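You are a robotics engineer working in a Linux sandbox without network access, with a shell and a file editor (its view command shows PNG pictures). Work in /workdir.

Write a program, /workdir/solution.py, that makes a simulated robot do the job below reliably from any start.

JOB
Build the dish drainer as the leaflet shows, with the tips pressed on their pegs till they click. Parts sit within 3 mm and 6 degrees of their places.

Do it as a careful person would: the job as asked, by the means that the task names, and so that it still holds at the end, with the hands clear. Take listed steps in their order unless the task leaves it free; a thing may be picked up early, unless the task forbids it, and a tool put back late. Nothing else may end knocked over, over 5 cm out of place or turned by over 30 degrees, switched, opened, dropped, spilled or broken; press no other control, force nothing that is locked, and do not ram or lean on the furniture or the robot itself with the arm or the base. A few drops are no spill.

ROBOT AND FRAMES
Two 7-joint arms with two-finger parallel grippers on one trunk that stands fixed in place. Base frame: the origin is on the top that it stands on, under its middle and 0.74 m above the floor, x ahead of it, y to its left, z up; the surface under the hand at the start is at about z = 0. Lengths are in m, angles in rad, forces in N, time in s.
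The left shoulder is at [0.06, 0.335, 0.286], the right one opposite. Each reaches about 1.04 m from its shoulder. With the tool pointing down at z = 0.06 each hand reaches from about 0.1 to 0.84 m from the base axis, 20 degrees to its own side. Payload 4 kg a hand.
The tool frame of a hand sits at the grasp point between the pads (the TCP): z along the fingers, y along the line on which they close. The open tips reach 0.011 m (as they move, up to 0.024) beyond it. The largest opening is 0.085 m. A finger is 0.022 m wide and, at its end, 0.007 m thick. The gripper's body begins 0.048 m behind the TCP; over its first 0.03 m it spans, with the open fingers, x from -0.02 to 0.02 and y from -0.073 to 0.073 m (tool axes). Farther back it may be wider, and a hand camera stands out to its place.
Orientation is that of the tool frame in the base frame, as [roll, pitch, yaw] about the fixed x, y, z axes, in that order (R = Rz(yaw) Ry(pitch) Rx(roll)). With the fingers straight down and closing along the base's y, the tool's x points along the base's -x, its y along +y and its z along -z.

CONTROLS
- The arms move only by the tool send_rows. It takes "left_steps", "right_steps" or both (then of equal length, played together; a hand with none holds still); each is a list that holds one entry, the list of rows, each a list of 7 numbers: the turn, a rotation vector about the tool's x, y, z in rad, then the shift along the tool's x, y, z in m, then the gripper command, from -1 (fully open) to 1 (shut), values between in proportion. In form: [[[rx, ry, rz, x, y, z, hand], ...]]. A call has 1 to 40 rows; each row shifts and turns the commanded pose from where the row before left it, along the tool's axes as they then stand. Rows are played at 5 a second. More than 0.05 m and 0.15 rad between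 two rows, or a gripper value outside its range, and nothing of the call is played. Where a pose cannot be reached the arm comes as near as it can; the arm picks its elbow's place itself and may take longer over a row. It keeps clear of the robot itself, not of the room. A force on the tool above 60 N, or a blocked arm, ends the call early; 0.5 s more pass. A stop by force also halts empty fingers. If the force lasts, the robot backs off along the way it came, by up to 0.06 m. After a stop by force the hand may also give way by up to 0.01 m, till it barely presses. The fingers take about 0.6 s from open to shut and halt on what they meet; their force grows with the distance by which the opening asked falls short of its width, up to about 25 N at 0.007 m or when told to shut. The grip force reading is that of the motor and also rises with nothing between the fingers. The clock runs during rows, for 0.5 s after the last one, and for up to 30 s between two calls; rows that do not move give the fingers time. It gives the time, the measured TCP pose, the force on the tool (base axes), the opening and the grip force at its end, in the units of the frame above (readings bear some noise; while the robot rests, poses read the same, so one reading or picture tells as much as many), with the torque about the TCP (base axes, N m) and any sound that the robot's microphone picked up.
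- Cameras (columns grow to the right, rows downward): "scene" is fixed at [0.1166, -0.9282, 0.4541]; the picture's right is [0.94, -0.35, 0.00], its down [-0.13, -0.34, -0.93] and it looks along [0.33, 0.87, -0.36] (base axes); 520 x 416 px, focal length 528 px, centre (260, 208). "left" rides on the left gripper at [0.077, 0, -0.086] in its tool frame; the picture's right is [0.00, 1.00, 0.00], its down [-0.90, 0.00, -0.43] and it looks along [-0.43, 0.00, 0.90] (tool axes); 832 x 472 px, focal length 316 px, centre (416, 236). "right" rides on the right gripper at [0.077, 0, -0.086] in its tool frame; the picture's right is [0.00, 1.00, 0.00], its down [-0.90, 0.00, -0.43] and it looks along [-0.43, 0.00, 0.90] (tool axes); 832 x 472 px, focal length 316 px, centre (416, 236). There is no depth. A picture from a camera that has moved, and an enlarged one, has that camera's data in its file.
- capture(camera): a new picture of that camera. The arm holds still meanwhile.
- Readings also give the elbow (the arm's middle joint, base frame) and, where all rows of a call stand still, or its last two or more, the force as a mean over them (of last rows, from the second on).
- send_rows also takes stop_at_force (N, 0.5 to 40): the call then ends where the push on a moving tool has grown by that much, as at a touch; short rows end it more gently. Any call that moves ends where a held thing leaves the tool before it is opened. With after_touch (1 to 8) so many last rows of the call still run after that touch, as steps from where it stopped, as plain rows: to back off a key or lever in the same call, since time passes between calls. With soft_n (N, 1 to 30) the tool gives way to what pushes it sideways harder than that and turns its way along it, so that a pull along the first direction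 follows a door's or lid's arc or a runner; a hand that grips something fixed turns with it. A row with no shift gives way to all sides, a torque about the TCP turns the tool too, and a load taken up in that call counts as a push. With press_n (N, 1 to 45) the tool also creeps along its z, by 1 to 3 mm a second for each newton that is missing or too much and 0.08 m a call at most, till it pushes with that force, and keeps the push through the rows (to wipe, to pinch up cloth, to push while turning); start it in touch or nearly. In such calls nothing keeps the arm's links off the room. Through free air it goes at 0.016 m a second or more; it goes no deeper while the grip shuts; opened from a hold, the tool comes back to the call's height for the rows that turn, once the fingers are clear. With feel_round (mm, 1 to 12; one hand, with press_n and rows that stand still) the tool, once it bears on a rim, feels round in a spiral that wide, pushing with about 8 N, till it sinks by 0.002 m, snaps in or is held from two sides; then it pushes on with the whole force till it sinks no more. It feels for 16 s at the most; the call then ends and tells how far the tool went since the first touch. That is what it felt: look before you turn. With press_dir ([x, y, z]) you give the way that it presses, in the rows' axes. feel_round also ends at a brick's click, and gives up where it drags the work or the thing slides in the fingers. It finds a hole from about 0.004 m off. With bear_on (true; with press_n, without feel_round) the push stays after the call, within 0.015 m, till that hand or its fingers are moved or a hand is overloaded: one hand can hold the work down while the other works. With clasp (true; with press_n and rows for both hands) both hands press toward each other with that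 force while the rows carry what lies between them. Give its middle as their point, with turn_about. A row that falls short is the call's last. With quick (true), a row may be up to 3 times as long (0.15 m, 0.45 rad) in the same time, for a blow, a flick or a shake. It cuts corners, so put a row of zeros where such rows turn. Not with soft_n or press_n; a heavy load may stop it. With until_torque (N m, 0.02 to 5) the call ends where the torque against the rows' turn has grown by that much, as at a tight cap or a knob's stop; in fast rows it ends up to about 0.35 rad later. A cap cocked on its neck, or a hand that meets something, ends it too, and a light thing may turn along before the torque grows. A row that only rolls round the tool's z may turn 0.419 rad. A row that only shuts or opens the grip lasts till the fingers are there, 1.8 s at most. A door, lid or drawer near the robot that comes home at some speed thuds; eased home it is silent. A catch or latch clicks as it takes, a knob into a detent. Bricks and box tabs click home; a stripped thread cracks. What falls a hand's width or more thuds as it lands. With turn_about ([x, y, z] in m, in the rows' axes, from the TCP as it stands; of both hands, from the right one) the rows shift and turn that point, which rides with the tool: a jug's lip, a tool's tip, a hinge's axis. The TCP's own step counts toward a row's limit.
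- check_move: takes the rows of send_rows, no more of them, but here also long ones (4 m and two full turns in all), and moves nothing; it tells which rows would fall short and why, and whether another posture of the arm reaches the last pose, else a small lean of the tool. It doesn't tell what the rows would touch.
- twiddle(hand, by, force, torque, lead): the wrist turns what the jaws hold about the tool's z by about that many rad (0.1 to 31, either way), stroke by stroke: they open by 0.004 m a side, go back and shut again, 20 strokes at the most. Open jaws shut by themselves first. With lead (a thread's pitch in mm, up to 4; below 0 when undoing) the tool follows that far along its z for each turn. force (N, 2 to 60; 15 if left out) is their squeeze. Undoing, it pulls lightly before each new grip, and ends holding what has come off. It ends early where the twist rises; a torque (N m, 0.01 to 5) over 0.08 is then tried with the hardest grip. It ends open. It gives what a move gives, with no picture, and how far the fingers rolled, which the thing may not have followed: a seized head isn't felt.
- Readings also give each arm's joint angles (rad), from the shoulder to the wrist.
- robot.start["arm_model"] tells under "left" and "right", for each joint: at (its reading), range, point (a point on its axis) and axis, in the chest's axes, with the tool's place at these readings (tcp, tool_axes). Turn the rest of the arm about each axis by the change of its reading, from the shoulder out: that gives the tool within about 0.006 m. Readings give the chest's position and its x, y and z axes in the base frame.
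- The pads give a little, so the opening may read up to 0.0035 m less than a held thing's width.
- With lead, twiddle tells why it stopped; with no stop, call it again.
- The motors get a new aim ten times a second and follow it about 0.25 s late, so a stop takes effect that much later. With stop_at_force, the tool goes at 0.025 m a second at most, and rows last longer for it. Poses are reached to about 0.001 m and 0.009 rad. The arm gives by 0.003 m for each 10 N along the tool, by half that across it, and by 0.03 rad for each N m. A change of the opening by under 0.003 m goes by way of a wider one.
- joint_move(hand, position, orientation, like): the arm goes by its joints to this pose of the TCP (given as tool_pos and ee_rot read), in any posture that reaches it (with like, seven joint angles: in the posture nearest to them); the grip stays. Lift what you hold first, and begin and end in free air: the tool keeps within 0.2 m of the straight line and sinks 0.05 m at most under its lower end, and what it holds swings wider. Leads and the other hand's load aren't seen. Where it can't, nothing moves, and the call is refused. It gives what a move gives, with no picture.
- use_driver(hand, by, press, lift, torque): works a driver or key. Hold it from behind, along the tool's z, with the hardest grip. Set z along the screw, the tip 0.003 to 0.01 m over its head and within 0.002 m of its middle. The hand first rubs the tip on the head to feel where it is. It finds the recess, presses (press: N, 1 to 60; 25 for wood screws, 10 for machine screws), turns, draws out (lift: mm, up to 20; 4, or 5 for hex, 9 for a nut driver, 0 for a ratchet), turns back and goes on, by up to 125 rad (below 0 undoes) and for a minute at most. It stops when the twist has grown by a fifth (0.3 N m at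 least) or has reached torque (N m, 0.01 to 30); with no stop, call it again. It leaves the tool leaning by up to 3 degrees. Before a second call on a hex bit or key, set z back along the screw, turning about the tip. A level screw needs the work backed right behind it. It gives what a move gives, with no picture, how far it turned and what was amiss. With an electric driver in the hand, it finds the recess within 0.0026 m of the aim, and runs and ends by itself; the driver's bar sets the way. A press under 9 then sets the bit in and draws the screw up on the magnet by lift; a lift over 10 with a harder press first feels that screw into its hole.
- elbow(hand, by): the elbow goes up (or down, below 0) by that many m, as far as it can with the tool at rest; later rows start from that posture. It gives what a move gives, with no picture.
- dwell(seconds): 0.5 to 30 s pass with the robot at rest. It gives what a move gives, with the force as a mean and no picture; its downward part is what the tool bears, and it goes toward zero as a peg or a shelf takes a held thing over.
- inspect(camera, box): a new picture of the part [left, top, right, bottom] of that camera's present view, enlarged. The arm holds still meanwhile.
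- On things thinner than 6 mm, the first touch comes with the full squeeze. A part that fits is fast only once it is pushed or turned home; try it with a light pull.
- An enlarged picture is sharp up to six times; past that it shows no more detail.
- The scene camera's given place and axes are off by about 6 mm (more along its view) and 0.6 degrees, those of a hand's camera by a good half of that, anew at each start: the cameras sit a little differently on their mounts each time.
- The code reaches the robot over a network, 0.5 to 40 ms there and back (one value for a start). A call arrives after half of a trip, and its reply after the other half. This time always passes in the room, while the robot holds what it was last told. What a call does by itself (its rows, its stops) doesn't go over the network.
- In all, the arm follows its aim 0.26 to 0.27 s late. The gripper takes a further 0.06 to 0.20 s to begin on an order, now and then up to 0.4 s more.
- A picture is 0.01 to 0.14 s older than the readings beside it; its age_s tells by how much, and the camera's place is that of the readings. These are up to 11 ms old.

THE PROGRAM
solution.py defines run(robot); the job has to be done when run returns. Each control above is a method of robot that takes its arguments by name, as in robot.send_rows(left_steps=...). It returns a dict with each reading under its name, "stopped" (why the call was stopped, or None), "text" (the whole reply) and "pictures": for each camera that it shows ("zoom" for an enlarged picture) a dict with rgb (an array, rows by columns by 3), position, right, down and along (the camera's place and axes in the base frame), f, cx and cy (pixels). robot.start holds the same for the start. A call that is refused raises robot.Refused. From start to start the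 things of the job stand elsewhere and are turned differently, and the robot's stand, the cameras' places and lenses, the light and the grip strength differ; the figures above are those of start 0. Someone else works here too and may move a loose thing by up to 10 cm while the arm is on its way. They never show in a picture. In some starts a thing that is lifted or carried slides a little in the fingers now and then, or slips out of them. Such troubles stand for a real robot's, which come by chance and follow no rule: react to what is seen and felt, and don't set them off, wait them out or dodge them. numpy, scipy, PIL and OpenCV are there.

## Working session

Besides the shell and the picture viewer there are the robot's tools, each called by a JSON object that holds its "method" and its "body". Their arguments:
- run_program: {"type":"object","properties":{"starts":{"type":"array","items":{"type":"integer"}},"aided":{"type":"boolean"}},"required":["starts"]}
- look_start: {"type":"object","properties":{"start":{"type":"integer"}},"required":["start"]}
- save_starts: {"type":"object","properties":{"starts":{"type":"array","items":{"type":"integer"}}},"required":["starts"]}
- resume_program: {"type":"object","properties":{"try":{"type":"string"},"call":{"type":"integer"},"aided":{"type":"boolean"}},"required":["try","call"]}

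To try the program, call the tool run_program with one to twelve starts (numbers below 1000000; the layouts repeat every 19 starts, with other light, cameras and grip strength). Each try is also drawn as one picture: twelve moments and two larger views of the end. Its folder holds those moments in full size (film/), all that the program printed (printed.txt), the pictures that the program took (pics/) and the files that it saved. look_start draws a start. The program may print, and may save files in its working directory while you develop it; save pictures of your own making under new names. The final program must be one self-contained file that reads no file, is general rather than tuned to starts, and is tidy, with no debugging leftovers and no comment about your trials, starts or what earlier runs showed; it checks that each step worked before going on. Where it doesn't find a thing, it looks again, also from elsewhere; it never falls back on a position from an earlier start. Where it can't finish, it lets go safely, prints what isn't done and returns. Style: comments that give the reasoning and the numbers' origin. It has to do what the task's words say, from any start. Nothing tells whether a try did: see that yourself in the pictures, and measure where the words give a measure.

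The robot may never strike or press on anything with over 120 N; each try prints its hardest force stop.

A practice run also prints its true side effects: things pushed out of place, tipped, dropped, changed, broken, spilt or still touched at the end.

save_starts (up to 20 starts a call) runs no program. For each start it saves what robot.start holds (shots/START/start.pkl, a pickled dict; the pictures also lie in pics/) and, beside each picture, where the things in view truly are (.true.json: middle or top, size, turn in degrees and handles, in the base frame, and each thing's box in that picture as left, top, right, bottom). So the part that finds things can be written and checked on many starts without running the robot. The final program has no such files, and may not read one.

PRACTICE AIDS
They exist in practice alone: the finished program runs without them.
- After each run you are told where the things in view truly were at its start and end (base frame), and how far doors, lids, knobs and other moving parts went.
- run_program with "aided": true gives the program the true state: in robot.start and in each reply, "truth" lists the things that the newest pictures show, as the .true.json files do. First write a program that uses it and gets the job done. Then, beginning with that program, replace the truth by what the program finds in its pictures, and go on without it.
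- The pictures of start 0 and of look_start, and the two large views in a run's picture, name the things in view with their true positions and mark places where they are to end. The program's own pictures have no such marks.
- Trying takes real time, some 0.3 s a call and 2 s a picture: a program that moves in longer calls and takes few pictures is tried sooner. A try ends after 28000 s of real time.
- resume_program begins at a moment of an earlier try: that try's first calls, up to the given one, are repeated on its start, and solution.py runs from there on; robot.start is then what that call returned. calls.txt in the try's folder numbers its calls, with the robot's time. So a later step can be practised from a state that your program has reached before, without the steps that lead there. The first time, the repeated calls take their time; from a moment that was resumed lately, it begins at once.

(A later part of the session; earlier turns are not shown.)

```bash
cd /workdir; ls; ls dev dev/src; wc -l dev/src/*.py; cat dev/build.sh; ls tries 2>/dev/null | tail -20
```

```text
__pycache__
dev
pics
runs
shots
solution.py
start0
tmp
dev:
base0.py
build.sh
ck.sh
drops.py
eng.py
geo_hoop.py
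geo_parts.py
geo_tray.py
geo_tray2.py
hooks.py
mont.py
pb.sh
pl.sh
src
tray0.pkl
tray1.pkl
ut.py

dev/src:
a_shapes.py
b_vision.py
c_find.py
d_motion.py
e_plan.py
f_bench.py
g_job.py
   305 dev/src/a_shapes.py
   289 dev/src/b_vision.py
   398 dev/src/c_find.py
   243 dev/src/d_motion.py
   347 dev/src/e_plan.py
   349 dev/src/f_bench.py
   456 dev/src/g_job.py
  2387 total
#!/bin/bash
cd /workdir/dev
if [ "$1" = final ]; then python - <<'P'
import glob
parts=[''.join(l for l in open(f) if not l.rstrip().endswith('# LOG')).strip('\n') for f in sorted(glob.glob('src/*.py'))]
open('../solution.py','w').write('\n\n\n'.join(parts)+'\n')
P
else cat src/*.py hooks.py $1 > ../solution.py; fi
python -m py_compile ../solution.py
```

```bash
cd /workdir; cat dev/src/a_shapes.py dev/src/b_vision.py
```

```text
"""Builds the dish drainer in the order of its leaflet: rails, hoops, pegs, tips, cup, dividers.

Every thing has a model made of convex solids. Its pose is found by laying the model's outline
on the edges in the hand cameras' pictures. The fits leave under 1 mm of play while a camera sits
some millimetres off its stated place, so each camera is first calibrated on the tray. Each part
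is then looked at before it is gripped, measured in the fingers just above its seat, lowered with
a force stop, and looked at again once it is let go.
"""
import functools
import itertools

import cv2
import numpy as np
from scipy.ndimage import gaussian_filter1d, label, maximum_filter
from scipy.spatial import ConvexHull, KDTree
from scipy.spatial.transform import Rotation

MM = 0.001
DEG = np.pi / 180
UP = np.array([0.0, 0.0, 1.0])


class Trouble(Exception):
    """A step did not work; the text says what was seen or felt."""


class DeadEnd(Trouble):
    """All that could be thought of was tried, so more than one more go is of no use."""


# ---------------------------------------------------------------------------------------------
# Poses: 4 x 4 matrices, in metres
# ---------------------------------------------------------------------------------------------

def shift(x=0.0, y=0.0, z=0.0):
    pose = np.eye(4)
    pose[:3, 3] = x, y, z
    return pose


def turn(x=0.0, y=0.0, z=0.0):
    """The pose that turns by this rotation vector."""
    pose = np.eye(4)
    pose[:3, :3] = Rotation.from_rotvec([x, y, z]).as_matrix()
    return pose


def inverse(pose):
    """Transposing instead would let rounding errors multiply as poses are updated."""
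    return np.linalg.inv(pose)


def apply(pose, points):
    return np.asarray(points) @ pose[:3, :3].T + pose[:3, 3]


def step_of(pose):
    """Shift and rotation vector of a pose, as six numbers."""
    return np.r_[pose[:3, 3], Rotation.from_matrix(pose[:3, :3]).as_rotvec()]


def pose_of(step):
    return shift(*step[:3]) @ turn(*step[3:6])


def heading(pose):
    return np.arctan2(pose[1, 0], pose[0, 0])


def lean(pose):
    """Angle between the pose's z and the vertical."""
    return np.arccos(np.clip(pose[2, 2], -1, 1))


def distance(a, b):
    return np.linalg.norm(a[:3, 3] - b[:3, 3])


def angle_between(a, b):
    return np.arccos(np.clip(((a[:3, :3] * b[:3, :3]).sum() - 1) / 2, -1, 1))


def about(frame, change):
    """A change that is given in the axes of `frame`."""
    return frame @ change @ inverse(frame)


def wrap(angle):
    return (angle + np.pi) % (2 * np.pi) - np.pi


HAND_DOWN = turn(y=np.pi)


# ---------------------------------------------------------------------------------------------
# Shapes. All sizes are in mm, measured in enlarged pictures from calibrated hand cameras.
# ---------------------------------------------------------------------------------------------

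class Solid:
    """A convex piece of a thing. `look` names its colour; None is for a piece that is only in
    the way. A "hole" is a flat dark spot that faces along the thing's z, or down if at z = 0."""

    def __init__(self, points_mm, look=None):
        self.points = np.asarray(points_mm, float) * MM
        self.look = look
        self.stuff = look and look.split()[0]
        self.centre = (self.points.min(0) + self.points.max(0)) / 2
        self.radius = np.linalg.norm(self.points - self.centre, axis=1).max()

    def planes(self):
        return np.unique(ConvexHull(self.points).equations.round(7), axis=0)

    def surface(self):
        """Points all over the faces: 3 mm apart, and further on large pieces."""
        spacing = max(3 * MM, self.radius / 30)
        points = []
        for a, b, c in self.points[ConvexHull(self.points).simplices]:
            count = int(max(np.linalg.norm(side) for side in (b - a, c - a, c - b)) / spacing) + 1
            u, v = np.mgrid[:count + 1, :count + 1].reshape(2, -1, 1) / count
            points.append((a + u * (b - a) + v * (c - a))[(u + v).ravel() <= 1])
        points = np.vstack(points)
        return points[np.unique((points / spacing).round(), axis=0, return_index=True)[1]]


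def moved(shape, pose):
    return [Solid(apply(pose, solid.points) / MM, solid.look) for solid in shape]


def lathe(profile, x=0.0, y=0.0, sides=32):
    """Corners of a round piece; `profile` lists (radius, z)."""
    angles = np.arange(sides) * 2 * np.pi / sides
    return np.array([[x + r * np.cos(a), y + r * np.sin(a), z] for r, z in profile for a in angles])


def block(half_x, half_y, heights, x=0.0, y=0.0, rounding=0.0):
    """Corners of a box whose upright edges may be rounded."""
    rim = []
    for quarter, (sx, sy) in enumerate([(1, 1), (-1, 1), (-1, -1), (1, -1)]):
        for a in np.linspace(0, np.pi / 2, 5 if rounding else 1) + quarter * np.pi / 2:
            rim.append([x + sx * (half_x - rounding) + rounding * np.cos(a),
                        y + sy * (half_y - rounding) + rounding * np.sin(a)])
    return np.array([[px, py, z] for z in heights for px, py in rim])


def rod(start, end, radius, sides=16):
    """Corners of a cylinder between two points (x, z) of the plane y = 0."""
    (x0, z0), (x1, z1) = start, end
    across = np.array([z0 - z1, 0, x1 - x0]) / np.hypot(x1 - x0, z1 - z0)
    angles = np.arange(sides) * 2 * np.pi / sides
    ring = radius * (np.outer(np.cos(angles), [0, 1, 0]) + np.outer(np.sin(angles), across))
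    return np.vstack([ring + [x0, 0, z0], ring + [x1, 0, z1]])


# The tray's x runs from its hoop end to its cup end, as in the leaflet's view from above.
FLOOR = 8.5
RAIL_X, RAIL_Y, PIN_SPAN = -58, 50, 95
HOOP_PITCH = 36
HOOP_HEIGHT = {"low hoop": 70, "tall hoop": 105}
SOCKET_X, SOCKET_Y = 76, 62
CUP_X = 135
SLOT_Y = 21.3


def tray_shape():
    solids = [Solid(block(175, 100, (FLOOR - 0.5, FLOOR), rounding=14))]
    for s, t in itertools.product((-1, 1), repeat=2):
        pin = lathe([(4, FLOOR), (4, 26), (2, 29)], RAIL_X + s * PIN_SPAN, t * RAIL_Y, 20)
        solids.append(Solid(pin, "white"))
        solids.append(Solid(block(1.45, 11.9, (FLOOR, 20), CUP_X + s * 27.5, t * 40), "white"))
    for s in (-1, 1):
        solids.append(Solid(block(11.9, 1.45, (FLOOR, 20), CUP_X, s * 67.5), "white"))
        solids.append(Solid(block(161, 1.5, (0, 15.2), y=s * 98.4)))
        solids.append(Solid(block(1.5, 86, (0, 15.2), x=s * 173.4)))
    for s in (-1, 0, 1):
        solids.append(Solid(lathe([(13.1, FLOOR), (13.1, 29.7)], SOCKET_X, s * SOCKET_Y), "white"))
    return solids


def rail_shape():
    holes = [(3.85, k * HOOP_PITCH) for k in range(-2, 3)] + [(4.65, s * PIN_SPAN) for s in (-1, 1)]
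    return ([Solid(block(107, 10.9, (0, 22)), "wood")]
            + [Solid(lathe([(r, 22)], x, sides=24), "hole") for r, x in holes])


def hoop_shape(height, look):
    """6 mm wire with round-ended legs 100 mm apart, bends of 14 mm radius and a sleeve on top."""
    solids = [Solid(rod((-33, height), (33, height), 6.1, 24), look)]
    for s in (-1, 1):
        bend = [(s * (36 + 14 * np.cos(a)), height - 14 + 14 * np.sin(a))
                for a in np.linspace(0, np.pi / 2, 4)]
        solids.append(Solid(lathe([(1.2, 0.2), (2.4, 1.2), (3, 3), (3, 40)], s * 50, sides=16),
                            "steel end"))
        line = [(s * 50, 39)] + bend[:-1] + [(s * 32, height)]
        solids += [Solid(rod(a, b, 3), "steel") for a, b in zip(line, line[1:])]
    return solids


def cup_shape():
    """A floor and four walls, 3 mm thick."""
    corners = np.vstack([block(65, 25, (0, 79.5), rounding=6), block(62, 22, (0, 79.5))])
    walls = [corners[s * corners[:, axis] >= inner] for axis, inner in enumerate((62, 22))
             for s in (-1, 1)]
    return ([Solid(wall, "cup") for wall in walls + [block(65, 25, (0, 3), rounding=6)]]
            + [Solid(block(62, 22, (79.5,), rounding=3), "hole")])


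def leaflet_shape():
    """The card leans back along x and makes a wedge with its prop. Its white edge can be faint,
    so the dark picture of the drainer from above helps to know it."""
    slope = np.array([185, 0, 263]) / np.hypot(185, 263)
    card = [[x, y, z] for x, z in ((0, 2), (185, 265), (188, 263), (3, 0)) for y in (-212, 212)]
    picture = [up * slope + [0, y, 2] for up in (11, 75) for y in (-42, -162)]
    return [Solid(card, "cup"), Solid(picture, "hole"), Solid(card + [[193, -212, 0], [193, 212, 0]])]


SHAPES = {
    "tray": tray_shape(),
    # The rounded rim is no help in measuring the tray, but it is in finding it.
    "tray and rim": tray_shape() + [Solid(block(175, 100, (0, FLOOR), rounding=14), "dark")],
    "rail": rail_shape(),
    "low hoop": hoop_shape(HOOP_HEIGHT["low hoop"], "sleeve"),
    "tall hoop": hoop_shape(HOOP_HEIGHT["tall hoop"], "teal"),
    "peg": [Solid(lathe([(8, 0), (8, 36), (6, 40)]), "wood"),
            Solid(lathe([(6, 30), (6, 97), (4.2, 100)]), "wood")],
    "tip": [Solid(lathe([(10.45, 0), (10.45, 15.3), (8, 20)], sides=40), "teal"),
            Solid(lathe([(6.5, 0)]), "hole")],
    "cup": cup_shape(),
    "divider": [Solid(block(21, 46, (-1.8, 1.8), y=46, rounding=4)[:, [0, 2, 1]], "teal")],
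    "hoop holder": [Solid(block(68, 105, (0, 8)), "brown")]
    + [Solid(block(60, 8, (8, 30), y=k * 42)) for k in range(-2, 3)],
    "peg holder": [Solid(block(28, 110, (0, 8)), "brown")]
    + [Solid(lathe([(13, 8), (13, 29)], y=k * 45, sides=12)) for k in (-2, -1, 0)]
    + [Solid(block(26, 7, (8, 29), y=k * 45)) for k in (1, 2)],
    "leaflet": leaflet_shape(),
    # Left of the hoop holder stand someone else's bottles and a tap, up to 0.2 m high.
    "neighbour": [Solid(block(300, 120, (0, 220), y=640))],
}
SHAPES.update({"sleeve of " + kind: SHAPES[kind][:1] for kind in HOOP_HEIGHT})
ROUND_KINDS = ("peg", "tip")
ON_THE_TABLE = {"rail": 2, "cup": 1, "tip": 3}  # the parts that stand by themselves
# What each holder brings, on its floor of 8 mm. It is much easier to know with its parts in it.
SLOTS = {holder: [(kind, shift(0, (k - 2) * pitch * MM, 8 * MM)) for k, kind in enumerate(kinds)]
         for holder, pitch, kinds in (("hoop holder", 42, ["low hoop"] * 2 + ["tall hoop"] * 3),
                                      ("peg holder", 45, ["peg"] * 3 + ["divider"] * 2))}
SHAPES.update({"full " + holder: sum((moved(SHAPES[kind], pose) for kind, pose in slots),
                                     SHAPES[holder]) for holder, slots in SLOTS.items()})


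def finger_reach(opening):
    """How far the fingertips stand out past the TCP: they swing on links of 57 mm."""
    return (np.sqrt(57 ** 2 - (opening / MM / 2 - 5) ** 2) - 35.3) * MM


@functools.lru_cache(maxsize=None)
def finger_shape(opening_mm):
    """The two fingers with their links, and the palm, in the tool frame."""
    inner, end = opening_mm / 2, finger_reach(opening_mm * MM) / MM
    elbow = -66 - 0.28 * opening_mm
    outlines = [(11, [(inner, end), (inner + 7, end), (inner + 13, end - 7),
                      (inner + 13, end - 38), (inner, end - 38)]),
                (19.5, [(inner, end - 40), (inner + 13, end - 38), (20, -82), (6, -82)]),
                (14, [(inner + 10, end - 40), (inner + 30, end - 44), (68, elbow + 4),
                      (60, elbow - 6), (inner + 10, end - 54)])]
    solids = [Solid([[x, s * y, z] for x in (-half, half) for y, z in outline])
              for half, outline in outlines for s in (-1, 1)]
    palm = [[x, s * y, z] for s in (-1, 1) for w, y, z in ((16, 22, -50), (20, 42, -85))
            for x in (-w, w)]
    return solids + [Solid(palm)]


# The rest of the hand: its body, the camera, the box opposite, the wrist's housing and the wrist.
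HAND_SHAPE = [Solid(lathe([(40, -85), (40, -150)], sides=12)),
              Solid(block(22, 17, (-84, -118), x=78)),
              Solid(block(13, 17, (-82, -120), x=-43)),
              Solid(block(25, 46, (-142, -167), x=56)),
              Solid(lathe([(42, -150), (48, -340)], sides=12))]

# The feet of the two arms and the camera post between them, in the base frame.
ROBOT_SHAPE = [Solid(lathe([(50, 0), (50, 340)], x, y, 12))
               for x, y in ((60, 335), (0, 0), (60, -335))]


class Thing:
    """Something on the table, with its pose as last seen."""

    def __init__(self, kind, pose, shape=None):
        self.kind = kind
        self.pose = pose
        self.shape = shape or SHAPES[kind]
        self.holder = None  # while it stands in one

    def corners(self):
        return apply(self.pose, np.vstack([solid.points for solid in self.shape]))

    def surface(self):
        return apply(self.pose, np.vstack([solid.surface for solid in self.shape
                                           if solid.look != "hole"]))

    def middle(self):
        corners = self.corners()
        return (corners.min(0) + corners.max(0)) / 2


# ---------------------------------------------------------------------------------------------
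# Seeing
# ---------------------------------------------------------------------------------------------

# For each look, the mixes of red, green and blue that drop where one leaves such a thing. A drop
# in such a mix keeps its place under any colour cast. Between the fingers teal goes nearly black.
# Steel mirrors what is round it, so either way counts; a leg's end is only clear over its hole.
BRIGHT, DARK, WARM = np.array([(0.5, 0.4, 0.1), (-0.5, -0.5, 0.0), (1.0, 0.2, -0.8)])
EDGE_MIXES = {"white": [BRIGHT], "hole": [DARK], "dark": [DARK], "wood": [(0.8, 0.2, -1.0)],
              "teal": [(-1.0, 0.7, 0.3), 0.3 * DARK], "cup": [WARM, 0.4 * BRIGHT],
              "brown": [(0.3, -0.4, -0.6)], "sleeve": [BRIGHT, (1.5, 0, -1.5)],
              "steel": [BRIGHT, DARK], "steel end": [BRIGHT]}
WEAK_EDGE = 3.0  # grey levels a pixel; the cameras' grain stays below this after smoothing


class Lens:
    """How a hand camera differs from its stated place and focal length."""

    def __init__(self):
        self.offset = np.eye(4)
        self.scale = 1.0


class View:
    """A picture from a hand camera, with the pose that the hand had."""

    def __init__(self, picture, lens, tool, opening):
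        self.rgb = picture["rgb"].astype(np.float32)
        self.size = np.array(self.rgb.shape[1::-1])
        self.stated = stated_camera(picture)
        self.stated_focal = picture["f"]
        self.centre = np.array([picture["cx"], picture["cy"]]) - 0.5
        self.lens = lens
        self.tool = tool
        self.fingers = Thing("fingers", tool, finger_shape(round(opening / MM)))

    @property
    def camera(self):
        return self.stated @ self.lens.offset

    @property
    def focal(self):
        return self.stated_focal * self.lens.scale

    def project(self, points):
        """Pixels of points in the base frame. What is behind the camera lands far outside."""
        local = apply(inverse(self.camera), points)
        return local[..., :2] / np.maximum(local[..., 2:], 5 * MM) * self.focal + self.centre

    def shows(self, pixels, border=3):
        return ((pixels >= border) & (pixels <= self.size - 1 - border)).all(-1)

    def pixel_size(self, point):
        """The width in m that one pixel covers at this point."""
        return max(apply(inverse(self.camera), point)[2], 0.03) / self.focal

    def colours(self, pixels):
        pixels = pixels.astype(np.float32)
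        return cv2.remap(self.rgb, pixels[..., 0], pixels[..., 1], cv2.INTER_LINEAR,
                         borderMode=cv2.BORDER_REPLICATE)


def stated_camera(picture):
    left, _, right = np.linalg.svd(np.array([picture[k] for k in ("right", "down", "along")]).T)
    pose = shift(*picture["position"])
    pose[:3, :3] = left @ right
    return pose


class Shadow:
    """The convex patch that one solid covers in a view."""

    def __init__(self, view, solid, pose):
        self.solid, self.pose = solid, pose
        points = apply(pose, solid.points)
        pixels = view.project(points)
        order = cv2.convexHull(pixels.astype(np.float32), returnPoints=False).ravel()
        self.points, self.pixels = points[order], pixels[order]
        sides = np.roll(self.pixels, -1, 0) - self.pixels
        self.lengths = np.maximum(np.hypot(*sides.T), 1e-6)
        self.normals = np.c_[sides[:, 1], -sides[:, 0]] / self.lengths[:, None]
        self.low, self.high = self.pixels.min(0), self.pixels.max(0)

    def rim(self, spacing):
        """Points round the patch's rim, `spacing` pixels apart, and their outward normals."""
        ends = np.r_[0, np.cumsum(self.lengths)]
        along = np.arange(spacing / 2, ends[-1], spacing)
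        side = np.searchsorted(ends, along, "right") - 1
        part = ((along - ends[side]) / self.lengths[side])[:, None]
        points = self.points[side] * (1 - part) + np.roll(self.points, -1, 0)[side] * part
        return points, self.normals[side]

    def covers(self, pixels, margin):
        offsets = (self.pixels * self.normals).sum(1)
        return (pixels @ self.normals.T - offsets).max(1) < margin

    def in_front_of(self, eye, points):
        """Whether the rays from the eye enter this solid before they reach their points."""
        to_solid = inverse(self.pose)
        eye, points = apply(to_solid, eye), apply(to_solid, points)
        planes = self.solid.planes
        height = planes[:, :3] @ eye + planes[:, 3]
        facing = height > 0
        lengths = np.linalg.norm(points - eye, axis=1)
        rays = (points - eye) / lengths[:, None]
        entry = (height[facing] / np.maximum(-rays @ planes[facing, :3].T, 1e-9)).max(1, initial=0)
        # A ray that only grazes the solid passes it at its far end at the latest.
        return np.minimum(entry, (rays @ (self.solid.points - eye).T).max(1)) < lengths - 0.7 * MM


def shadows(view, things):
    """The shadows of the things' solids, but for those that lie behind the camera."""
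    to_camera = inverse(view.camera)
    return [Shadow(view, solid, thing.pose) for thing in things for solid in thing.shape
            if apply(to_camera @ thing.pose, solid.points)[:, 2].max() > 0]


def cover_of(view, thing, others):
    """The shadows of the fingers and of other things that come near this thing in a view."""
    pixels = view.project(thing.corners())
    margin = 0.015 / view.pixel_size(thing.middle())
    low, high = pixels.min(0) - margin, pixels.max(0) + margin
    near = []
    for other in others + [view.fingers]:
        pixels = view.project(other.corners())
        if other is not thing and (pixels.max(0) > low).all() and (pixels.min(0) < high).all():
            near += [s for s in shadows(view, [other]) if (s.high > low).all() and (s.low < high).all()]
    return near


def outline(view, thing, cover, spacing):
    """The edges of a thing that should show in a view, by look: {look: (points, normals)}.
    `cover` holds the shadows of what else is there."""
    eye = view.camera[:3, 3]
    own = shadows(view, [thing])
    blockers = [s for s in own + cover if s.solid.look != "hole"]
    found = {}
    for shadow in own:
        look = shadow.solid.look
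        if look is None or (shadow.high < 0).any() or (shadow.low > view.size).any():
            continue
        facing = thing.pose[:3, 2] * (1 if shadow.solid.centre[2] else -1)
        if look == "hole" and (eye - shadow.points[0]) @ facing < 0.02:
            continue
        points, normals = shadow.rim(spacing)
        pixels = view.project(points)
        seen = view.shows(pixels)
        for other in blockers:
            if other is shadow or (other.low > shadow.high + 3).any() \
                    or (other.high < shadow.low - 3).any():
                continue
            if other.solid.stuff == shadow.solid.stuff:  # no edge shows within one colour
                seen &= ~other.covers(pixels + 1.5 * normals, 0.5)
            elif not (look == "hole" and other in own):
                near = seen & other.covers(pixels, 2.5)
                if near.any():
                    seen[near] = ~other.in_front_of(eye, points[near])
        if seen.any():
            found.setdefault(look, []).append((points[seen], normals[seen]))
    return {look: tuple(np.vstack(part) for part in zip(*pieces)) for look, pieces in found.items()}


def find_edges(view, look, pixels, normals, reach):
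    """Offset along each normal of the best edge within `reach` pixels, and its strength."""
    steps = np.arange(-reach - 2, reach + 2.01, 0.5)
    lines = pixels[:, None] + normals[:, None] * steps[:, None]
    sideways = normals[:, None, ::-1] * [-1, 1]
    profile = sum(view.colours(lines + k * sideways) for k in (-1, 0, 1)) / 3
    slope = 2 * gaussian_filter1d(profile, 1.4, axis=1, order=1)
    slope = (-slope @ np.transpose(EDGE_MIXES[look])).max(2)
    peaks = np.zeros_like(slope)
    inner = slope[:, 1:-1]
    peaks[:, 1:-1] = np.where((inner >= slope[:, :-2]) & (inner > slope[:, 2:]), inner, 0)
    # The root keeps a strong edge further off from outvoting a fair one close by.
    best = (np.sqrt(np.maximum(peaks, 0)) * np.exp(-0.5 * (steps / reach) ** 2)).argmax(1)
    best, rows = best.clip(1, len(steps) - 2), np.arange(len(pixels))
    before, at, after = slope[rows, best - 1], slope[rows, best], slope[rows, best + 1]
    between = ((before - after) / np.minimum(before - 2 * at + after, -1e-6)).clip(-1, 1)
    return steps[best] + 0.25 * between, peaks[rows, best]


def measure(view, thing, cover, reach):
    """Compares a thing's outline with the picture. Gives the outline's points; for each, how far
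    (m, across the view) it should move, and along which direction in space; and whether an edge
    was found there at all."""
    size = view.pixel_size(thing.middle())
    camera = view.camera
    parts = [(np.zeros((0, 3)), np.zeros(0), np.zeros((0, 3)), np.zeros(0, bool))]
    spacing = np.clip(1.2 * MM / size, 2, 6)
    for look, (points, normals) in outline(view, thing, cover, spacing).items():
        pixels = view.project(points)
        offset, strength = find_edges(view, look, pixels, normals, max(2.0, reach / size))
        depth = apply(inverse(camera), points)[:, 2]
        slant = ((pixels - view.centre) * normals).sum(1) / view.focal
        parts.append((points, offset * depth / view.focal,
                      np.c_[normals, -slant] @ camera[:3, :3].T, strength > WEAK_EDGE))
    return [np.concatenate(column) for column in zip(*parts)]


def robust_step(slopes, wanted, noise, reach, drift, spread):
    """Least squares in which edges count little that stray by a good part of `reach`. `drift` is
    how far the unknowns are from what was believed before, `spread` how far they may well be."""
    step = np.zeros(len(spread))
    for _ in range(8):
        misfit = wanted - slopes @ step
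        scale = np.maximum(noise, 1.5 * np.median(np.abs(misfit)))
        tolerance = np.maximum(scale, 0.4 * reach)
        # Neighbouring edge points share their errors; some eight of them count as one.
        weight = 1 / (1 + (misfit / tolerance) ** 2) ** 2 / scale ** 2 / 8
        normal = slopes.T @ (slopes * weight[:, None]) + np.diag(spread ** -2.0)
        step = np.linalg.solve(normal, slopes.T @ (weight * wanted) - drift / spread ** 2)
    return step


def motion_slopes(frame, points, directions):
    """How a small shift and turn in `frame` moves the points along their directions."""
    local, along = apply(inverse(frame), points), directions @ frame[:3, :3]
    return np.c_[along, np.cross(local, along)]


def spread_of(x=0.0, y=0.0, z=0.0, roll=0.0, pitch=0.0, yaw=0.0):
    """Expected doubt about a pose, given in mm and degrees; what is left out is taken as known."""
    return np.maximum(np.r_[np.array([x, y, z]) * MM, np.array([roll, pitch, yaw]) * DEG], 1e-7)


def fit(thing, views, others, spread, reach=4 * MM, frame=None):
    """Moves a copy of the thing till its outline lies on the edges in the views. `spread` is in
    the axes of `frame` (the thing's own if left out). Gives the pose, the share of the outline
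    that has an edge on it, and the outline's visible length in m."""
    frame = thing.pose if frame is None else frame
    in_frame = inverse(frame) @ thing.pose
    trial = Thing(thing.kind, thing.pose, thing.shape)
    covers = [cover_of(view, thing, others) for view in views]
    sizes = [view.pixel_size(thing.middle()) for view in views]
    moved = np.eye(4)
    for share in (1, 1, 0.6, 0.35, 0.2, 0.1, 0.1):
        results = [measure(view, trial, cover, reach * share) for view, cover in zip(views, covers)]
        pixel = np.concatenate([np.full(len(r[0]), size) for r, size in zip(results, sizes)])
        points, wanted, directions, found = [np.concatenate(c) for c in zip(*results)]
        length = np.clip(1.2 * MM, 2 * pixel, 6 * pixel)
        if found.sum() < 8:
            return thing.pose, 0.0, length.sum()
        slopes = motion_slopes(frame @ moved, points, directions)
        noise = np.maximum(0.6 * pixel[found], 0.12 * MM)
        step = robust_step(slopes[found], wanted[found], noise, reach * share, step_of(moved),
                           spread)
        moved = moved @ pose_of(step)
        trial.pose = frame @ moved @ in_frame
    on_edge = found & (np.abs(wanted - slopes @ step) < np.maximum(pixel, 0.4 * MM))
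    return trial.pose, (on_edge @ length) / length.sum(), length.sum()


def best_fit(kind, poses, views, others, spread, pivot):
    """Fits from several poses and keeps the fit with the most outline on edges. The first pose is
    the likeliest, so another must be clearly better. `spread` is in the axes of `pivot`, which
    rides on the thing."""
    results = [fit(Thing(kind, pose), views, others, spread, frame=pose @ pivot) for pose in poses]
    worth = np.array([(share - 0.4) * length for _, share, length in results])
    worth[0] += 0.04 * results[0][2]
    return results[worth.argmax()]


def calibrate(lens, tray, views, others):
    """Finds the camera's true mount and focal length, and the tray's pose, as those with which
    the tray fits all views at once. Gives the share of the outline that then lies on edges."""
    # The mount is off by about 4 mm (more along the view) and 0.4 degrees, the lens by 0.5 %.
    spread = np.r_[spread_of(20, 20, 0.5, yaw=5), spread_of(5, 5, 8, 0.6, 0.6, 0.6), 0.008]
    first = tray.pose
    for reach in np.array([8, 8, 5, 3, 2, 1, 0.7, 0.7]) * MM:
        rows = []
        for view in views:
            cover = cover_of(view, tray, others)
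            points, wanted, directions, found = measure(view, tray, cover, reach)
            camera = view.camera
            across = (apply(inverse(camera), points) * (directions @ camera[:3, :3]))[:, :2].sum(1)
            slopes = np.c_[motion_slopes(tray.pose, points, directions),
                           -motion_slopes(camera, points, directions), across]
            rows.append((slopes, wanted, found, np.full(len(found), view.pixel_size(tray.middle()))))
        slopes, wanted, found, pixel = [np.concatenate(column) for column in zip(*rows)]
        if found.sum() < 100:
            return 0.0
        drift = np.r_[step_of(inverse(first) @ tray.pose), step_of(lens.offset), lens.scale - 1]
        step = robust_step(slopes[found], wanted[found], 0.5 * pixel[found], reach, drift, spread)
        tray.pose = tray.pose @ pose_of(step[:6])
        lens.offset = lens.offset @ pose_of(step[6:12])
        lens.scale *= 1 + step[12]
    return np.mean(found & (np.abs(wanted - slopes @ step) < np.maximum(pixel, 0.4 * MM)))
```

```bash
cd /workdir; cat dev/src/c_find.py
```

```text
# ---------------------------------------------------------------------------------------------
# Finding things that rest on a level face, by trying their outlines everywhere
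# ---------------------------------------------------------------------------------------------

BEARINGS, SLANTS, SLANT_STEP = 16, 6, 12 * DEG  # the directions from which outlines are kept
EDGE_WAYS = 16
# Ratios of colours don't change with light and shade. For each look, the mix of the logarithms of
# red, green and blue that drops by about 1 where one leaves it. Bare wire is too faint to search.
LIGHTER, DARKER = (0.6, 0.6, 0.3), (-0.4, -0.4, -0.2)
LOG_MIXES = {"teal": [(-1.4, 1.4, 0)], "wood": [(0.2, 2.0, -2.0)], "white": [LIGHTER],
             "brown": [(2.4, -2.4, 0), DARKER], "cup": [(6, 0, -6), LIGHTER], "hole": [DARKER],
             "sleeve": [LIGHTER, (4, 0, -4)], "dark": [(-0.6, -0.6, -0.6)]}
LOOKS = list(LOG_MIXES)
# The ranges of log(red / green) and log(green / blue) that a look has under any of the casts.
PALE = ((-0.15, 0.22), (-0.12, 0.3))
HUES = {"teal": ((-9, -0.27), (-0.2, 9)), "wood": ((-0.05, 0.36), (0.27, 9)),
        "brown": ((0.05, 9), (-9, 9)), "white": PALE, "sleeve": PALE, "cup": PALE}
UNSEEN = 255
SURE, LIKELY = 0.65, 0.42  # clarities: chance finds stay under the one, true ones over the other


def has_hue(look, logarithms):
    ratios = -np.diff(logarithms, axis=-1)
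    low, high = np.transpose(HUES.get(look, ((-9, 9), (-9, 9))))
    return ((ratios > low) & (ratios < high)).all(-1)


def logarithms_of(view):
    """The 15 grey levels that are added keep the grain of dark spots from counting."""
    return np.log(cv2.GaussianBlur(view.rgb, (0, 0), 0.9) + 15)


def resting(kind, pose):
    """The thing, turned as in `pose`, resting on z = 0 with its middle over the origin."""
    thing = Thing(kind, pose, [solid for solid in SHAPES[kind] if solid.look])
    return shift(*-thing.middle()[:2], -thing.corners()[:, 2].min()) @ pose


@functools.lru_cache(maxsize=None)
def outlines_of(kind, roll, pitch):
    """A resting thing's pose and its outline from every direction: its points, their outward
    normals and their looks, each indexed by direction and point."""
    thing = Thing(kind, resting(kind, turn(roll * DEG, pitch * DEG)),
                  [solid for solid in SHAPES[kind] if solid.look])
    middle = thing.middle()
    focal = 60 / np.linalg.norm(thing.corners() - middle, axis=1).max()
    count = 80 if kind.startswith("full") else 40
    table = []
    for slant, bearing in itertools.product(range(SLANTS), range(BEARINGS)):
        eye = (shift(*middle) @ turn(z=2 * np.pi * bearing / BEARINGS) @ turn(y=slant * SLANT_STEP)
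               @ shift(z=0.6) @ HAND_DOWN)
        picture = dict(zip(("right", "down", "along", "position"), eye[:3].T),
                       rgb=np.zeros((200, 200, 3)), f=0.6 * focal, cx=100, cy=100)
        found = outline(View(picture, Lens(), eye, 0), thing, [], 2)
        rows = np.vstack([np.c_[points, normals @ eye[:3, :2].T, [LOOKS.index(look)] * len(points)]
                          for look, (points, normals) in found.items() if look in LOOKS])
        table.append(rows[np.linspace(0, len(rows) - 1, count).astype(int)])
    table = np.array(table, np.float32)
    return thing.pose, table[..., :3], table[..., 3:6], table[..., 6].astype(int)


def painted(view, patches, values, border):
    """A picture in which each shadow, widened by `border` pixels, has its value; the greater
    value wins."""
    picture = np.zeros(view.rgb.shape[:2], np.float32)
    for value, shadow in sorted(zip(values, patches), key=lambda entry: entry[0]):
        cv2.fillConvexPoly(picture, shadow.pixels.clip(-2e4, 2e4).astype(np.int32), float(value))
    return cv2.dilate(picture, np.ones((2 * border + 1,) * 2, np.uint8))


def edge_maps(view, looks, slack, cover):
    """For each look and each way that an edge can face: how clear (0 to 100) such an edge is
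    within `slack` pixels, at half the picture's size. What `cover` hides is UNSEEN."""
    width, height = view.size // 2
    halved = np.s_[:2 * height:2, :2 * width:2]
    maps = np.zeros((len(LOOKS), EDGE_WAYS, height, width), np.uint8)
    patch = np.ones((2 * slack + 1, 2 * slack + 1), np.uint8)
    logarithms = logarithms_of(view)
    for look, mix in [(look, mix) for look in looks for mix in LOG_MIXES[LOOKS[look]]]:
        level = logarithms @ np.float32(mix)
        slope, way = cv2.cartToPolar(*[cv2.Sobel(level, -1, *axis, scale=-1 / 8)
                                       for axis in ((1, 0), (0, 1))])
        clear = (100 * np.clip((slope - 0.05) / 0.12, 0, 1)).astype(np.uint8)
        clear *= cv2.dilate(np.uint8(has_hue(LOOKS[look], logarithms)), np.ones((3, 3), np.uint8))
        way = (way * (EDGE_WAYS / (2 * np.pi))).astype(np.uint8) % EDGE_WAYS
        for k in range(EDGE_WAYS):
            facing = (way == k) | (way == (k - 1) % EDGE_WAYS)
            maps[look, k] = np.maximum(maps[look, k], cv2.dilate(clear * facing, patch)[halved])
    hidden = painted(view, shadows(view, cover + [view.fingers]), itertools.repeat(1), 2)[halved]
    hidden[[0, -1]] = hidden[:, [0, -1]] = 1
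    maps[looks] |= np.uint8(hidden * UNSEEN)
    return maps


def likely_poses(kind, views, cover, area, floor=0.0, tipped=(0, 0)):
    """Tries a thing, tipped by these degrees about its x and y, at all places and turns in an
    area (two corners). Yields the poses at which its outline finds most edges, the best first."""
    rest, points, normals, looks = outlines_of(kind, *tipped)
    radius = np.hypot(points[..., 0], points[..., 1]).max()
    step = 4 * MM + radius / 30
    count = 1 if kind in ROUND_KINDS else int(np.ceil(2 * radius / step))
    symmetric = kind.startswith(("rail", "cup", "tip", "sleeve")) and not any(tipped)
    yaws = np.arange(count if symmetric else 2 * count) * np.pi / count
    grid = np.mgrid[area[0][0]:area[1][0]:step, area[0][1]:area[1][1]:step]
    places = np.c_[grid.reshape(2, -1).T, np.full(grid[0].size, floor)]
    middles = places + points[..., 2].mean() * UP
    clear, seen = np.zeros((2, len(yaws), len(places)), np.float32)
    for view in views:
        inside = np.flatnonzero(view.shows(view.project(middles), -40))
        if not len(inside):
            continue
        camera = view.camera
        slack = round(0.8 * step / view.pixel_size(middles[inside].mean(0)))
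        maps = edge_maps(view, np.unique(looks), max(slack, 2), cover)
        rays = camera[:3, 3] - middles[inside]
        slants = np.arctan2(np.hypot(rays[:, 0], rays[:, 1]), rays[:, 2]) / SLANT_STEP
        slants = slants.round().clip(0, SLANTS - 1).astype(int)
        origins = apply(inverse(camera), places[inside]).astype(np.float32)
        for k, yaw in enumerate(yaws):
            bearings = (np.arctan2(rays[:, 1], rays[:, 0]) - yaw) * BEARINGS / (2 * np.pi)
            which = slants * BEARINGS + bearings.round().astype(int) % BEARINGS
            to_camera = (turn(z=-yaw) @ camera)[:3, :3].astype(np.float32)
            facing = normals @ to_camera
            ways = np.arctan2(facing[..., 1], facing[..., 0]) * EDGE_WAYS / (2 * np.pi)
            x, y, z = [(points @ to_camera[:, axis])[which] + origins[:, axis, None]
                       for axis in range(3)]
            scale = np.float32(view.focal / 2) / np.maximum(z, 0.01)
            column, row = [np.int32((along * scale + np.float32(centre / 2 + 0.5)).clip(0, size - 1))
                           for along, centre, size in zip((x, y), view.centre, view.size // 2)]
            layer = np.int32(looks * EDGE_WAYS + ways.round().astype(int) % EDGE_WAYS)
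            values = maps.ravel()[(layer[which] * maps.shape[2] + row) * maps.shape[3] + column]
            unseen = (values == UNSEEN).sum(1)
            clear[k, inside] += values.sum(1) - UNSEEN * unseen
            seen[k, inside] += looks.shape[1] - unseen
    # Half an outline's worth of doubt keeps a pose that is nearly all hidden from winning.
    scores = (clear / 100 / (seen + looks.shape[1] / 2)).reshape(len(yaws), *grid[0].shape)
    peaks = np.flatnonzero(scores == maximum_filter(scores, (3, 5, 5), mode="wrap"))
    for peak in peaks[np.argsort(-scores.ravel()[peaks])]:
        k, place = divmod(peak, len(places))
        yield shift(*places[place]) @ turn(z=yaws[k]) @ rest


def clarity(thing, views, others):
    """How well the colours drop across the thing's outline: 1 at best, 0 by chance. What is
    hidden of the outline counts a little against it."""
    total, seen, whole = 0.0, 10, 0
    for view in views:
        gap = max(1.7, 0.7 * MM / view.pixel_size(thing.middle()))
        whole += sum(len(points) for look, (points, _) in outline(view, thing, [], gap).items()
                     if look in LOG_MIXES)
        cover = cover_of(view, thing, others)
        for look, (points, normals) in outline(view, thing, cover, gap).items():
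            if look in LOG_MIXES:
                sides = view.project(points)[:, None] + normals[:, None] * [[-gap], [gap]]
                inside, outside = np.log(view.colours(sides) + 15).swapaxes(0, 1)
                drop = ((inside - outside) @ np.transpose(LOG_MIXES[look])).max(1)
                drop = np.clip(drop / 0.4, -1, has_hue(look, inside))
                # The short ends of a long thing are all that tells where it is along its length.
                rarity = (normals @ np.linalg.inv(normals.T @ normals / len(normals)
                                                  + 0.1 * np.eye(2)) * normals).sum(1)
                total += drop @ rarity / rarity.mean()
                seen += len(drop)
    return total / max(seen, 0.6 * whole)


def behind_fingers(view, pixels):
    return np.any([shadow.covers(pixels, 0) for shadow in shadows(view, [view.fingers])], 0)


def open_views(thing, views):
    """The three nearest views in which the fingers don't hide the thing's middle."""
    middle = thing.middle()[None]
    free = [view for view in views if view.shows(view.project(middle), 10)[0]
            and not behind_fingers(view, view.project(middle))[0]]
    return sorted(free, key=lambda view: np.linalg.norm(view.camera[:3, 3] - middle))[:3]


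def refit(thing, views, others, doubt_mm):
    """Fits a thing that rests as it is believed to, and gives its clarity then. Hoops and
    dividers may lean a little in their slots."""
    views = open_views(thing, views) or views
    sway = 3 if thing.kind.endswith(("hoop", "divider")) and lean(thing.pose) < 0.2 else 0
    spin = 0 if thing.kind in ROUND_KINDS and abs(thing.pose[2, 2]) > 0.9 else doubt_mm
    foot = shift(*thing.middle()[:2], thing.corners()[:, 2].min()) @ turn(z=heading(thing.pose))
    thing.pose = fit(thing, views, others, spread_of(doubt_mm, doubt_mm, 0.3, sway, 0, spin),
                     doubt_mm * MM, foot)[0]
    return clarity(thing, views, others)


def is_gone(thing, views, others, least=1.0):
    """Whether the views show that a thing is not at its pose. For one that is, the share of its
    outline on edges and its clarity add up to over 1.1. Under 25 mm of outline tell nothing."""
    others = [other for other in others if other is not thing]
    pose, share, length = fit(thing, views, others, spread_of(1.5, 1.5, 0.5, 1, 1, 1))
    seen = Thing(thing.kind, pose)
    value = share + clarity(seen, views, others)
    note('    there?', pp(inverse(thing.pose) @ pose), share, value - share, length, views[0].number, '!!' if value < 1.1 else '')  # LOG
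    return length > 0.025 and (value < least or np.linalg.norm(seen.middle() - thing.middle()) > 4 * MM)


def overlaps(thing, others):
    """Whether a tenth of the thing's core would be well inside the table, or in other things."""
    points = apply(thing.pose, np.vstack([0.6 * solid.surface + 0.4 * solid.centre
                                          for solid in thing.shape if solid.look != "hole"]))
    inside = points[:, 2] < -4 * MM
    for other in others:
        local = apply(inverse(other.pose), points)
        for solid in other.shape:
            if solid.look != "hole" and (np.abs(local - solid.centre) < solid.radius).all(1).any():
                inside |= (local @ solid.planes[:, :3].T + solid.planes[:, 3]).max(1) < 0
    return inside.mean() > 0.1


def find_upright(kind, count, views, others, area, least=LIKELY):
    """Up to `count` things of a kind on the table, besides the others that are known."""
    found = []
    for pose in itertools.islice(likely_poses(kind, views, others, area), 2 * count + 3):
        thing = Thing(kind, pose)
        if not overlaps(thing, [other for value, other in found if value > SURE]):
            found.append((refit(thing, views, others, 7), thing))
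    chosen = []
    for value, thing in sorted(found, key=lambda entry: -entry[0]):
        if not overlaps(thing, others + chosen): thing.value = value  # LOG
        if len(chosen) < count and value > least and not overlaps(thing, others + chosen):
            chosen.append(thing)
    note('  found', kind, *['(%d %d %d | %d %d %d) %.2f' % (*pp(t.pose), t.value) for _, t in sorted(found, key=lambda entry: -entry[0]) if hasattr(t, 'value')][:count + 1])  # LOG
    return chosen


def area_round(point, margin):
    return point[:2] - margin, point[:2] + margin


# ---------------------------------------------------------------------------------------------
# Finding a part that may lie any way: where the views agree on its colour
# ---------------------------------------------------------------------------------------------

VOXEL = 3 * MM
# The coloured body of each part: its look, its thickness in mm, and a frame in its middle with
# the z along its length.
BODIES = {"rail": ("wood", 22, shift(z=11 * MM) @ turn(y=np.pi / 2)),
          "low hoop": ("sleeve", 12, shift(z=70 * MM) @ turn(y=np.pi / 2)),
          "tall hoop": ("teal", 12, shift(z=105 * MM) @ turn(y=np.pi / 2)),
          "peg": ("wood", 12, shift(z=46 * MM)), "tip": ("teal", 20, shift(z=10 * MM)),
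          "divider": ("teal", 0, shift(z=46 * MM)), "cup": ("cup", 50, shift(z=40 * MM))}


def disc(width):
    return cv2.getStructuringElement(cv2.MORPH_ELLIPSE, (int(width) | 1,) * 2)


def colour_votes(view, kind, known, pixel):
    """For each pixel: whether it shows the part's colour where no known thing does, and the
    height over which the part can't be on that ray."""
    look, thickness, _ = BODIES[kind]
    coloured = has_hue(look, logarithms_of(view))
    patches = [s for s in shadows(view, known + [view.fingers]) if s.solid.look != "hole"]
    alike = [s for s in patches if HUES.get(s.solid.look) == HUES[look]]
    alike += shadows(view, [thing for thing in known if thing.kind in ("leaflet", "robot")])
    explained = painted(view, alike, itertools.repeat(1), round(2.5 * MM / pixel)) > 0
    fresh = cv2.morphologyEx(np.uint8(coloured & ~explained), cv2.MORPH_OPEN,
                             disc(0.4 * thickness * MM / pixel))
    tops = painted(view, patches, [apply(s.pose, s.solid.points)[:, 2].max() for s in patches], 1)
    tops[(cv2.dilate(np.uint8(coloured), disc(3 * MM / pixel + 1)) > 0) | explained] = 1
    return fresh, tops


def blobs(kind, views, known, area):
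    """Clouds of the places that two views show in the part's colour and that no view sees
    through, the best supported first: (points, weights)."""
    xs, ys = [np.arange(low, high, VOXEL) for low, high in zip(*area)]
    heights = np.arange(VOXEL / 2, 0.15, VOXEL)
    votes, vetoes = np.zeros((2, len(heights), len(ys), len(xs)), np.uint8)
    for view in views:
        pixel = (view.camera[2, 3] - 0.03) / view.focal
        fresh, tops = colour_votes(view, kind, known, pixel)
        optics = np.c_[view.focal * np.eye(3, 2), np.r_[view.centre, 1]]
        for k, height in enumerate(heights):
            plane = [[VOXEL, 0, xs[0]], [0, VOXEL, ys[0]], [0, 0, height], [0, 0, 1]]
            warp = functools.partial(
                cv2.warpPerspective, M=optics @ inverse(view.camera)[:3] @ plane,
                dsize=(len(xs), len(ys)), flags=cv2.INTER_NEAREST | cv2.WARP_INVERSE_MAP)
            votes[k] += warp(fresh)
            vetoes[k] += warp(tops, borderValue=1) < height
    labels, _ = label(votes >= 2 + 2 * vetoes, np.ones((3, 3, 3)))
    z, y, x = np.nonzero(labels)
    points, weights = np.c_[xs[x], ys[y], heights[z]], votes[z, y, x] ** 2.0
    labels = labels[z, y, x]
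    support = np.bincount(labels, weights)
    return [(points[labels == k], weights[labels == k]) for k in np.argsort(-support)[:4]
            if support[k] > 60]


def poses_in_blob(kind, points, weights):
    """The poses of a part that put its body along a blob."""
    middle = np.average(points, 0, weights)
    if kind == "tip":
        turns = [np.eye(4), HAND_DOWN] + [turn(z=k * np.pi / 4) @ turn(y=np.pi / 2) for k in range(8)]
    else:
        axis = np.linalg.eigh(np.cov(points.T, aweights=weights))[1][:, -1]
        along = turn(z=np.arctan2(axis[1], axis[0])) @ turn(y=np.arccos(axis[2]))
        turns = ([along, along @ HAND_DOWN] if kind == "peg"
                 else [along @ turn(z=spin * DEG) for spin in range(0, 180, 15)])
    return [shift(*middle) @ pose @ inverse(BODIES[kind][2]) for pose in turns]


def by_outline(kind, tippings, floors, views, known, area):
    """Tries a thing's outline at these tilts and heights. For each of the places where it shows
    best, gives the poses that were found there, the best first."""
    hue = HUES[SHAPES[kind][0].look]
    found = []
    for floor in floors:
        # What may hide it at that height, and what has edges like its own.
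        cover = [Thing(thing.kind, thing.pose, [solid]) for thing in known for solid in thing.shape
                 if solid.look != "hole" and (HUES.get(solid.look) == hue or apply(
                     thing.pose, solid.points)[:, 2].max() > floor + 0.032)]
        for tipped in tippings:
            for pose in itertools.islice(likely_poses(kind, views, cover, area, floor, tipped), 2):
                thing = Thing(kind, pose)
                near = open_views(thing, views) or views
                thing.pose, share, _ = fit(thing, near, known, spread_of(5, 5, 6, 12, 12, 8),
                                           5 * MM, shift(*thing.middle()))
                found.append((share + clarity(thing, near, known), thing))
    places = []
    for value, thing in sorted(found, key=lambda entry: -entry[0]):
        same = [place for place in places if np.linalg.norm(place[0].middle() - thing.middle()) < 0.035]
        if same:
            same[0].append(thing)
        elif value > 1 and not overlaps(thing, known):
            note('    outline', kind, thing.middle() * 1000, value)  # LOG
            places.append([thing])
    return [[thing.pose for thing in place] for place in places[:4]]


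def guesses(kind, views, known, area):
    """Where a missing part may be, the likeliest place first: for each, a list of poses. Cup and
    pale sleeves are too much like the table for blobs, and a teal one is often half hidden."""
    if kind == "cup":
        tippings = [(roll, 0) for roll in range(0, 181, 30)] + [(0, 45), (0, 90)]
        return by_outline(kind, tippings, (0, 0.015), views, known, area)
    if kind not in HOOP_HEIGHT:
        return [poses_in_blob(kind, *blob) for blob in blobs(kind, views, known, area)]
    sleeves = by_outline("sleeve of " + kind, [(0, 0), (0, 18), (0, 40)],
                         np.arange(0, HOOP_HEIGHT[kind] + 15, 13) * MM, views, known, area)
    return [[poses[0] @ about(BODIES[kind][2], turn(z=spin * DEG)) for spin in range(0, 360, 15)]
            for poses in sleeves]


def laid_flat(thing):
    """The thing, tipped on to a side that it nearly rests on, on the table and on the tray."""
    middle = thing.middle()
    sides = [side for side in ConvexHull(thing.corners()).equations if side[2] < -np.cos(12 * DEG)]
    if not sides:
        return []
    side = max(sides, key=lambda side: side[:3] @ middle + side[3])
    pose = about(shift(*middle), turn(*np.cross(UP, side[:3]))) @ thing.pose
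    lowest = Thing(thing.kind, pose).corners()[:, 2].min()
    return [Thing(thing.kind, shift(z=floor - lowest) @ pose) for floor in (0, FLOOR * MM)]


def is_reversed(cup, views):
    """A cup's outline is the same upside down. But its floor is evenly lit (the logarithm of its
    brightness spreads by under 0.2), while in its mouth that spreads by about 1."""
    vote = 0.0
    for view, (height, outward) in itertools.product(views, ((79.5, 1), (0, -1))):
        end = apply(cup.pose, np.mgrid[-60:61:4, -20:21:4, height:height + 1].reshape(3, -1).T * MM)
        ray = view.camera[:3, 3] - end.mean(0)
        facing = outward * ray @ cup.pose[:3, 2] / np.linalg.norm(ray)
        pixels = view.project(end)
        seen = view.shows(pixels) & ~behind_fingers(view, pixels)
        if facing > 0.1 and seen.mean() > 0.6:
            levels = np.log(view.colours(pixels[None, seen]).mean(-1) + 15)
            vote += outward * facing * (np.ptp(np.percentile(levels, [10, 90])) - 0.35)
    return vote < 0


def settle_on(kind, poses, views, known):
    """Fits a part freely from these poses. Gives how well the best fit shows (0 to 1), and it."""
    body = BODIES[kind][2]
    spread = spread_of(4, 4, 8, 12, 12, 0 if kind in ROUND_KINDS else 10)
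    poses = [pose for pose in poses if Thing(kind, pose).corners()[:, 2].min() > -0.025] or poses
    for _ in range(2):
        pose, share, _ = best_fit(kind, poses, views, known, spread, body)
        # A blob's middle is off where a part of it is hidden.
        poses = [pose @ about(body, shift(z=along * MM)) for along in (0, -8, 8, -18, 18)]
    results = [(share, Thing(kind, pose))]
    # Heights are the least sure in pictures from above, so lying flat gets the benefit of doubt.
    for flat in laid_flat(Thing(kind, pose)):
        flat.pose, share, _ = fit(flat, views, known, spread_of(3, 3, yaw=3), 3 * MM,
                                  shift(*flat.middle()))
        results.append((share + 0.05, flat))
    for share, thing in results: note('    settle', kind, pp(thing.pose), share, clarity(thing, views, known), 'low', thing.corners()[:, 2].min() * 1000, overlaps(thing, known), [v.number for v in views])  # LOG
    value, thing = max((((share + clarity(thing, views, known)) / 2 - overlaps(thing, known), thing)
                        for share, thing in results), key=lambda entry: entry[0])
    thing.pose = shift(z=max(-thing.corners()[:, 2].min(), 0)) @ thing.pose
    if kind == "cup" and is_reversed(thing, views):
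        thing.pose = thing.pose @ about(body, HAND_DOWN)
    return value, thing
```

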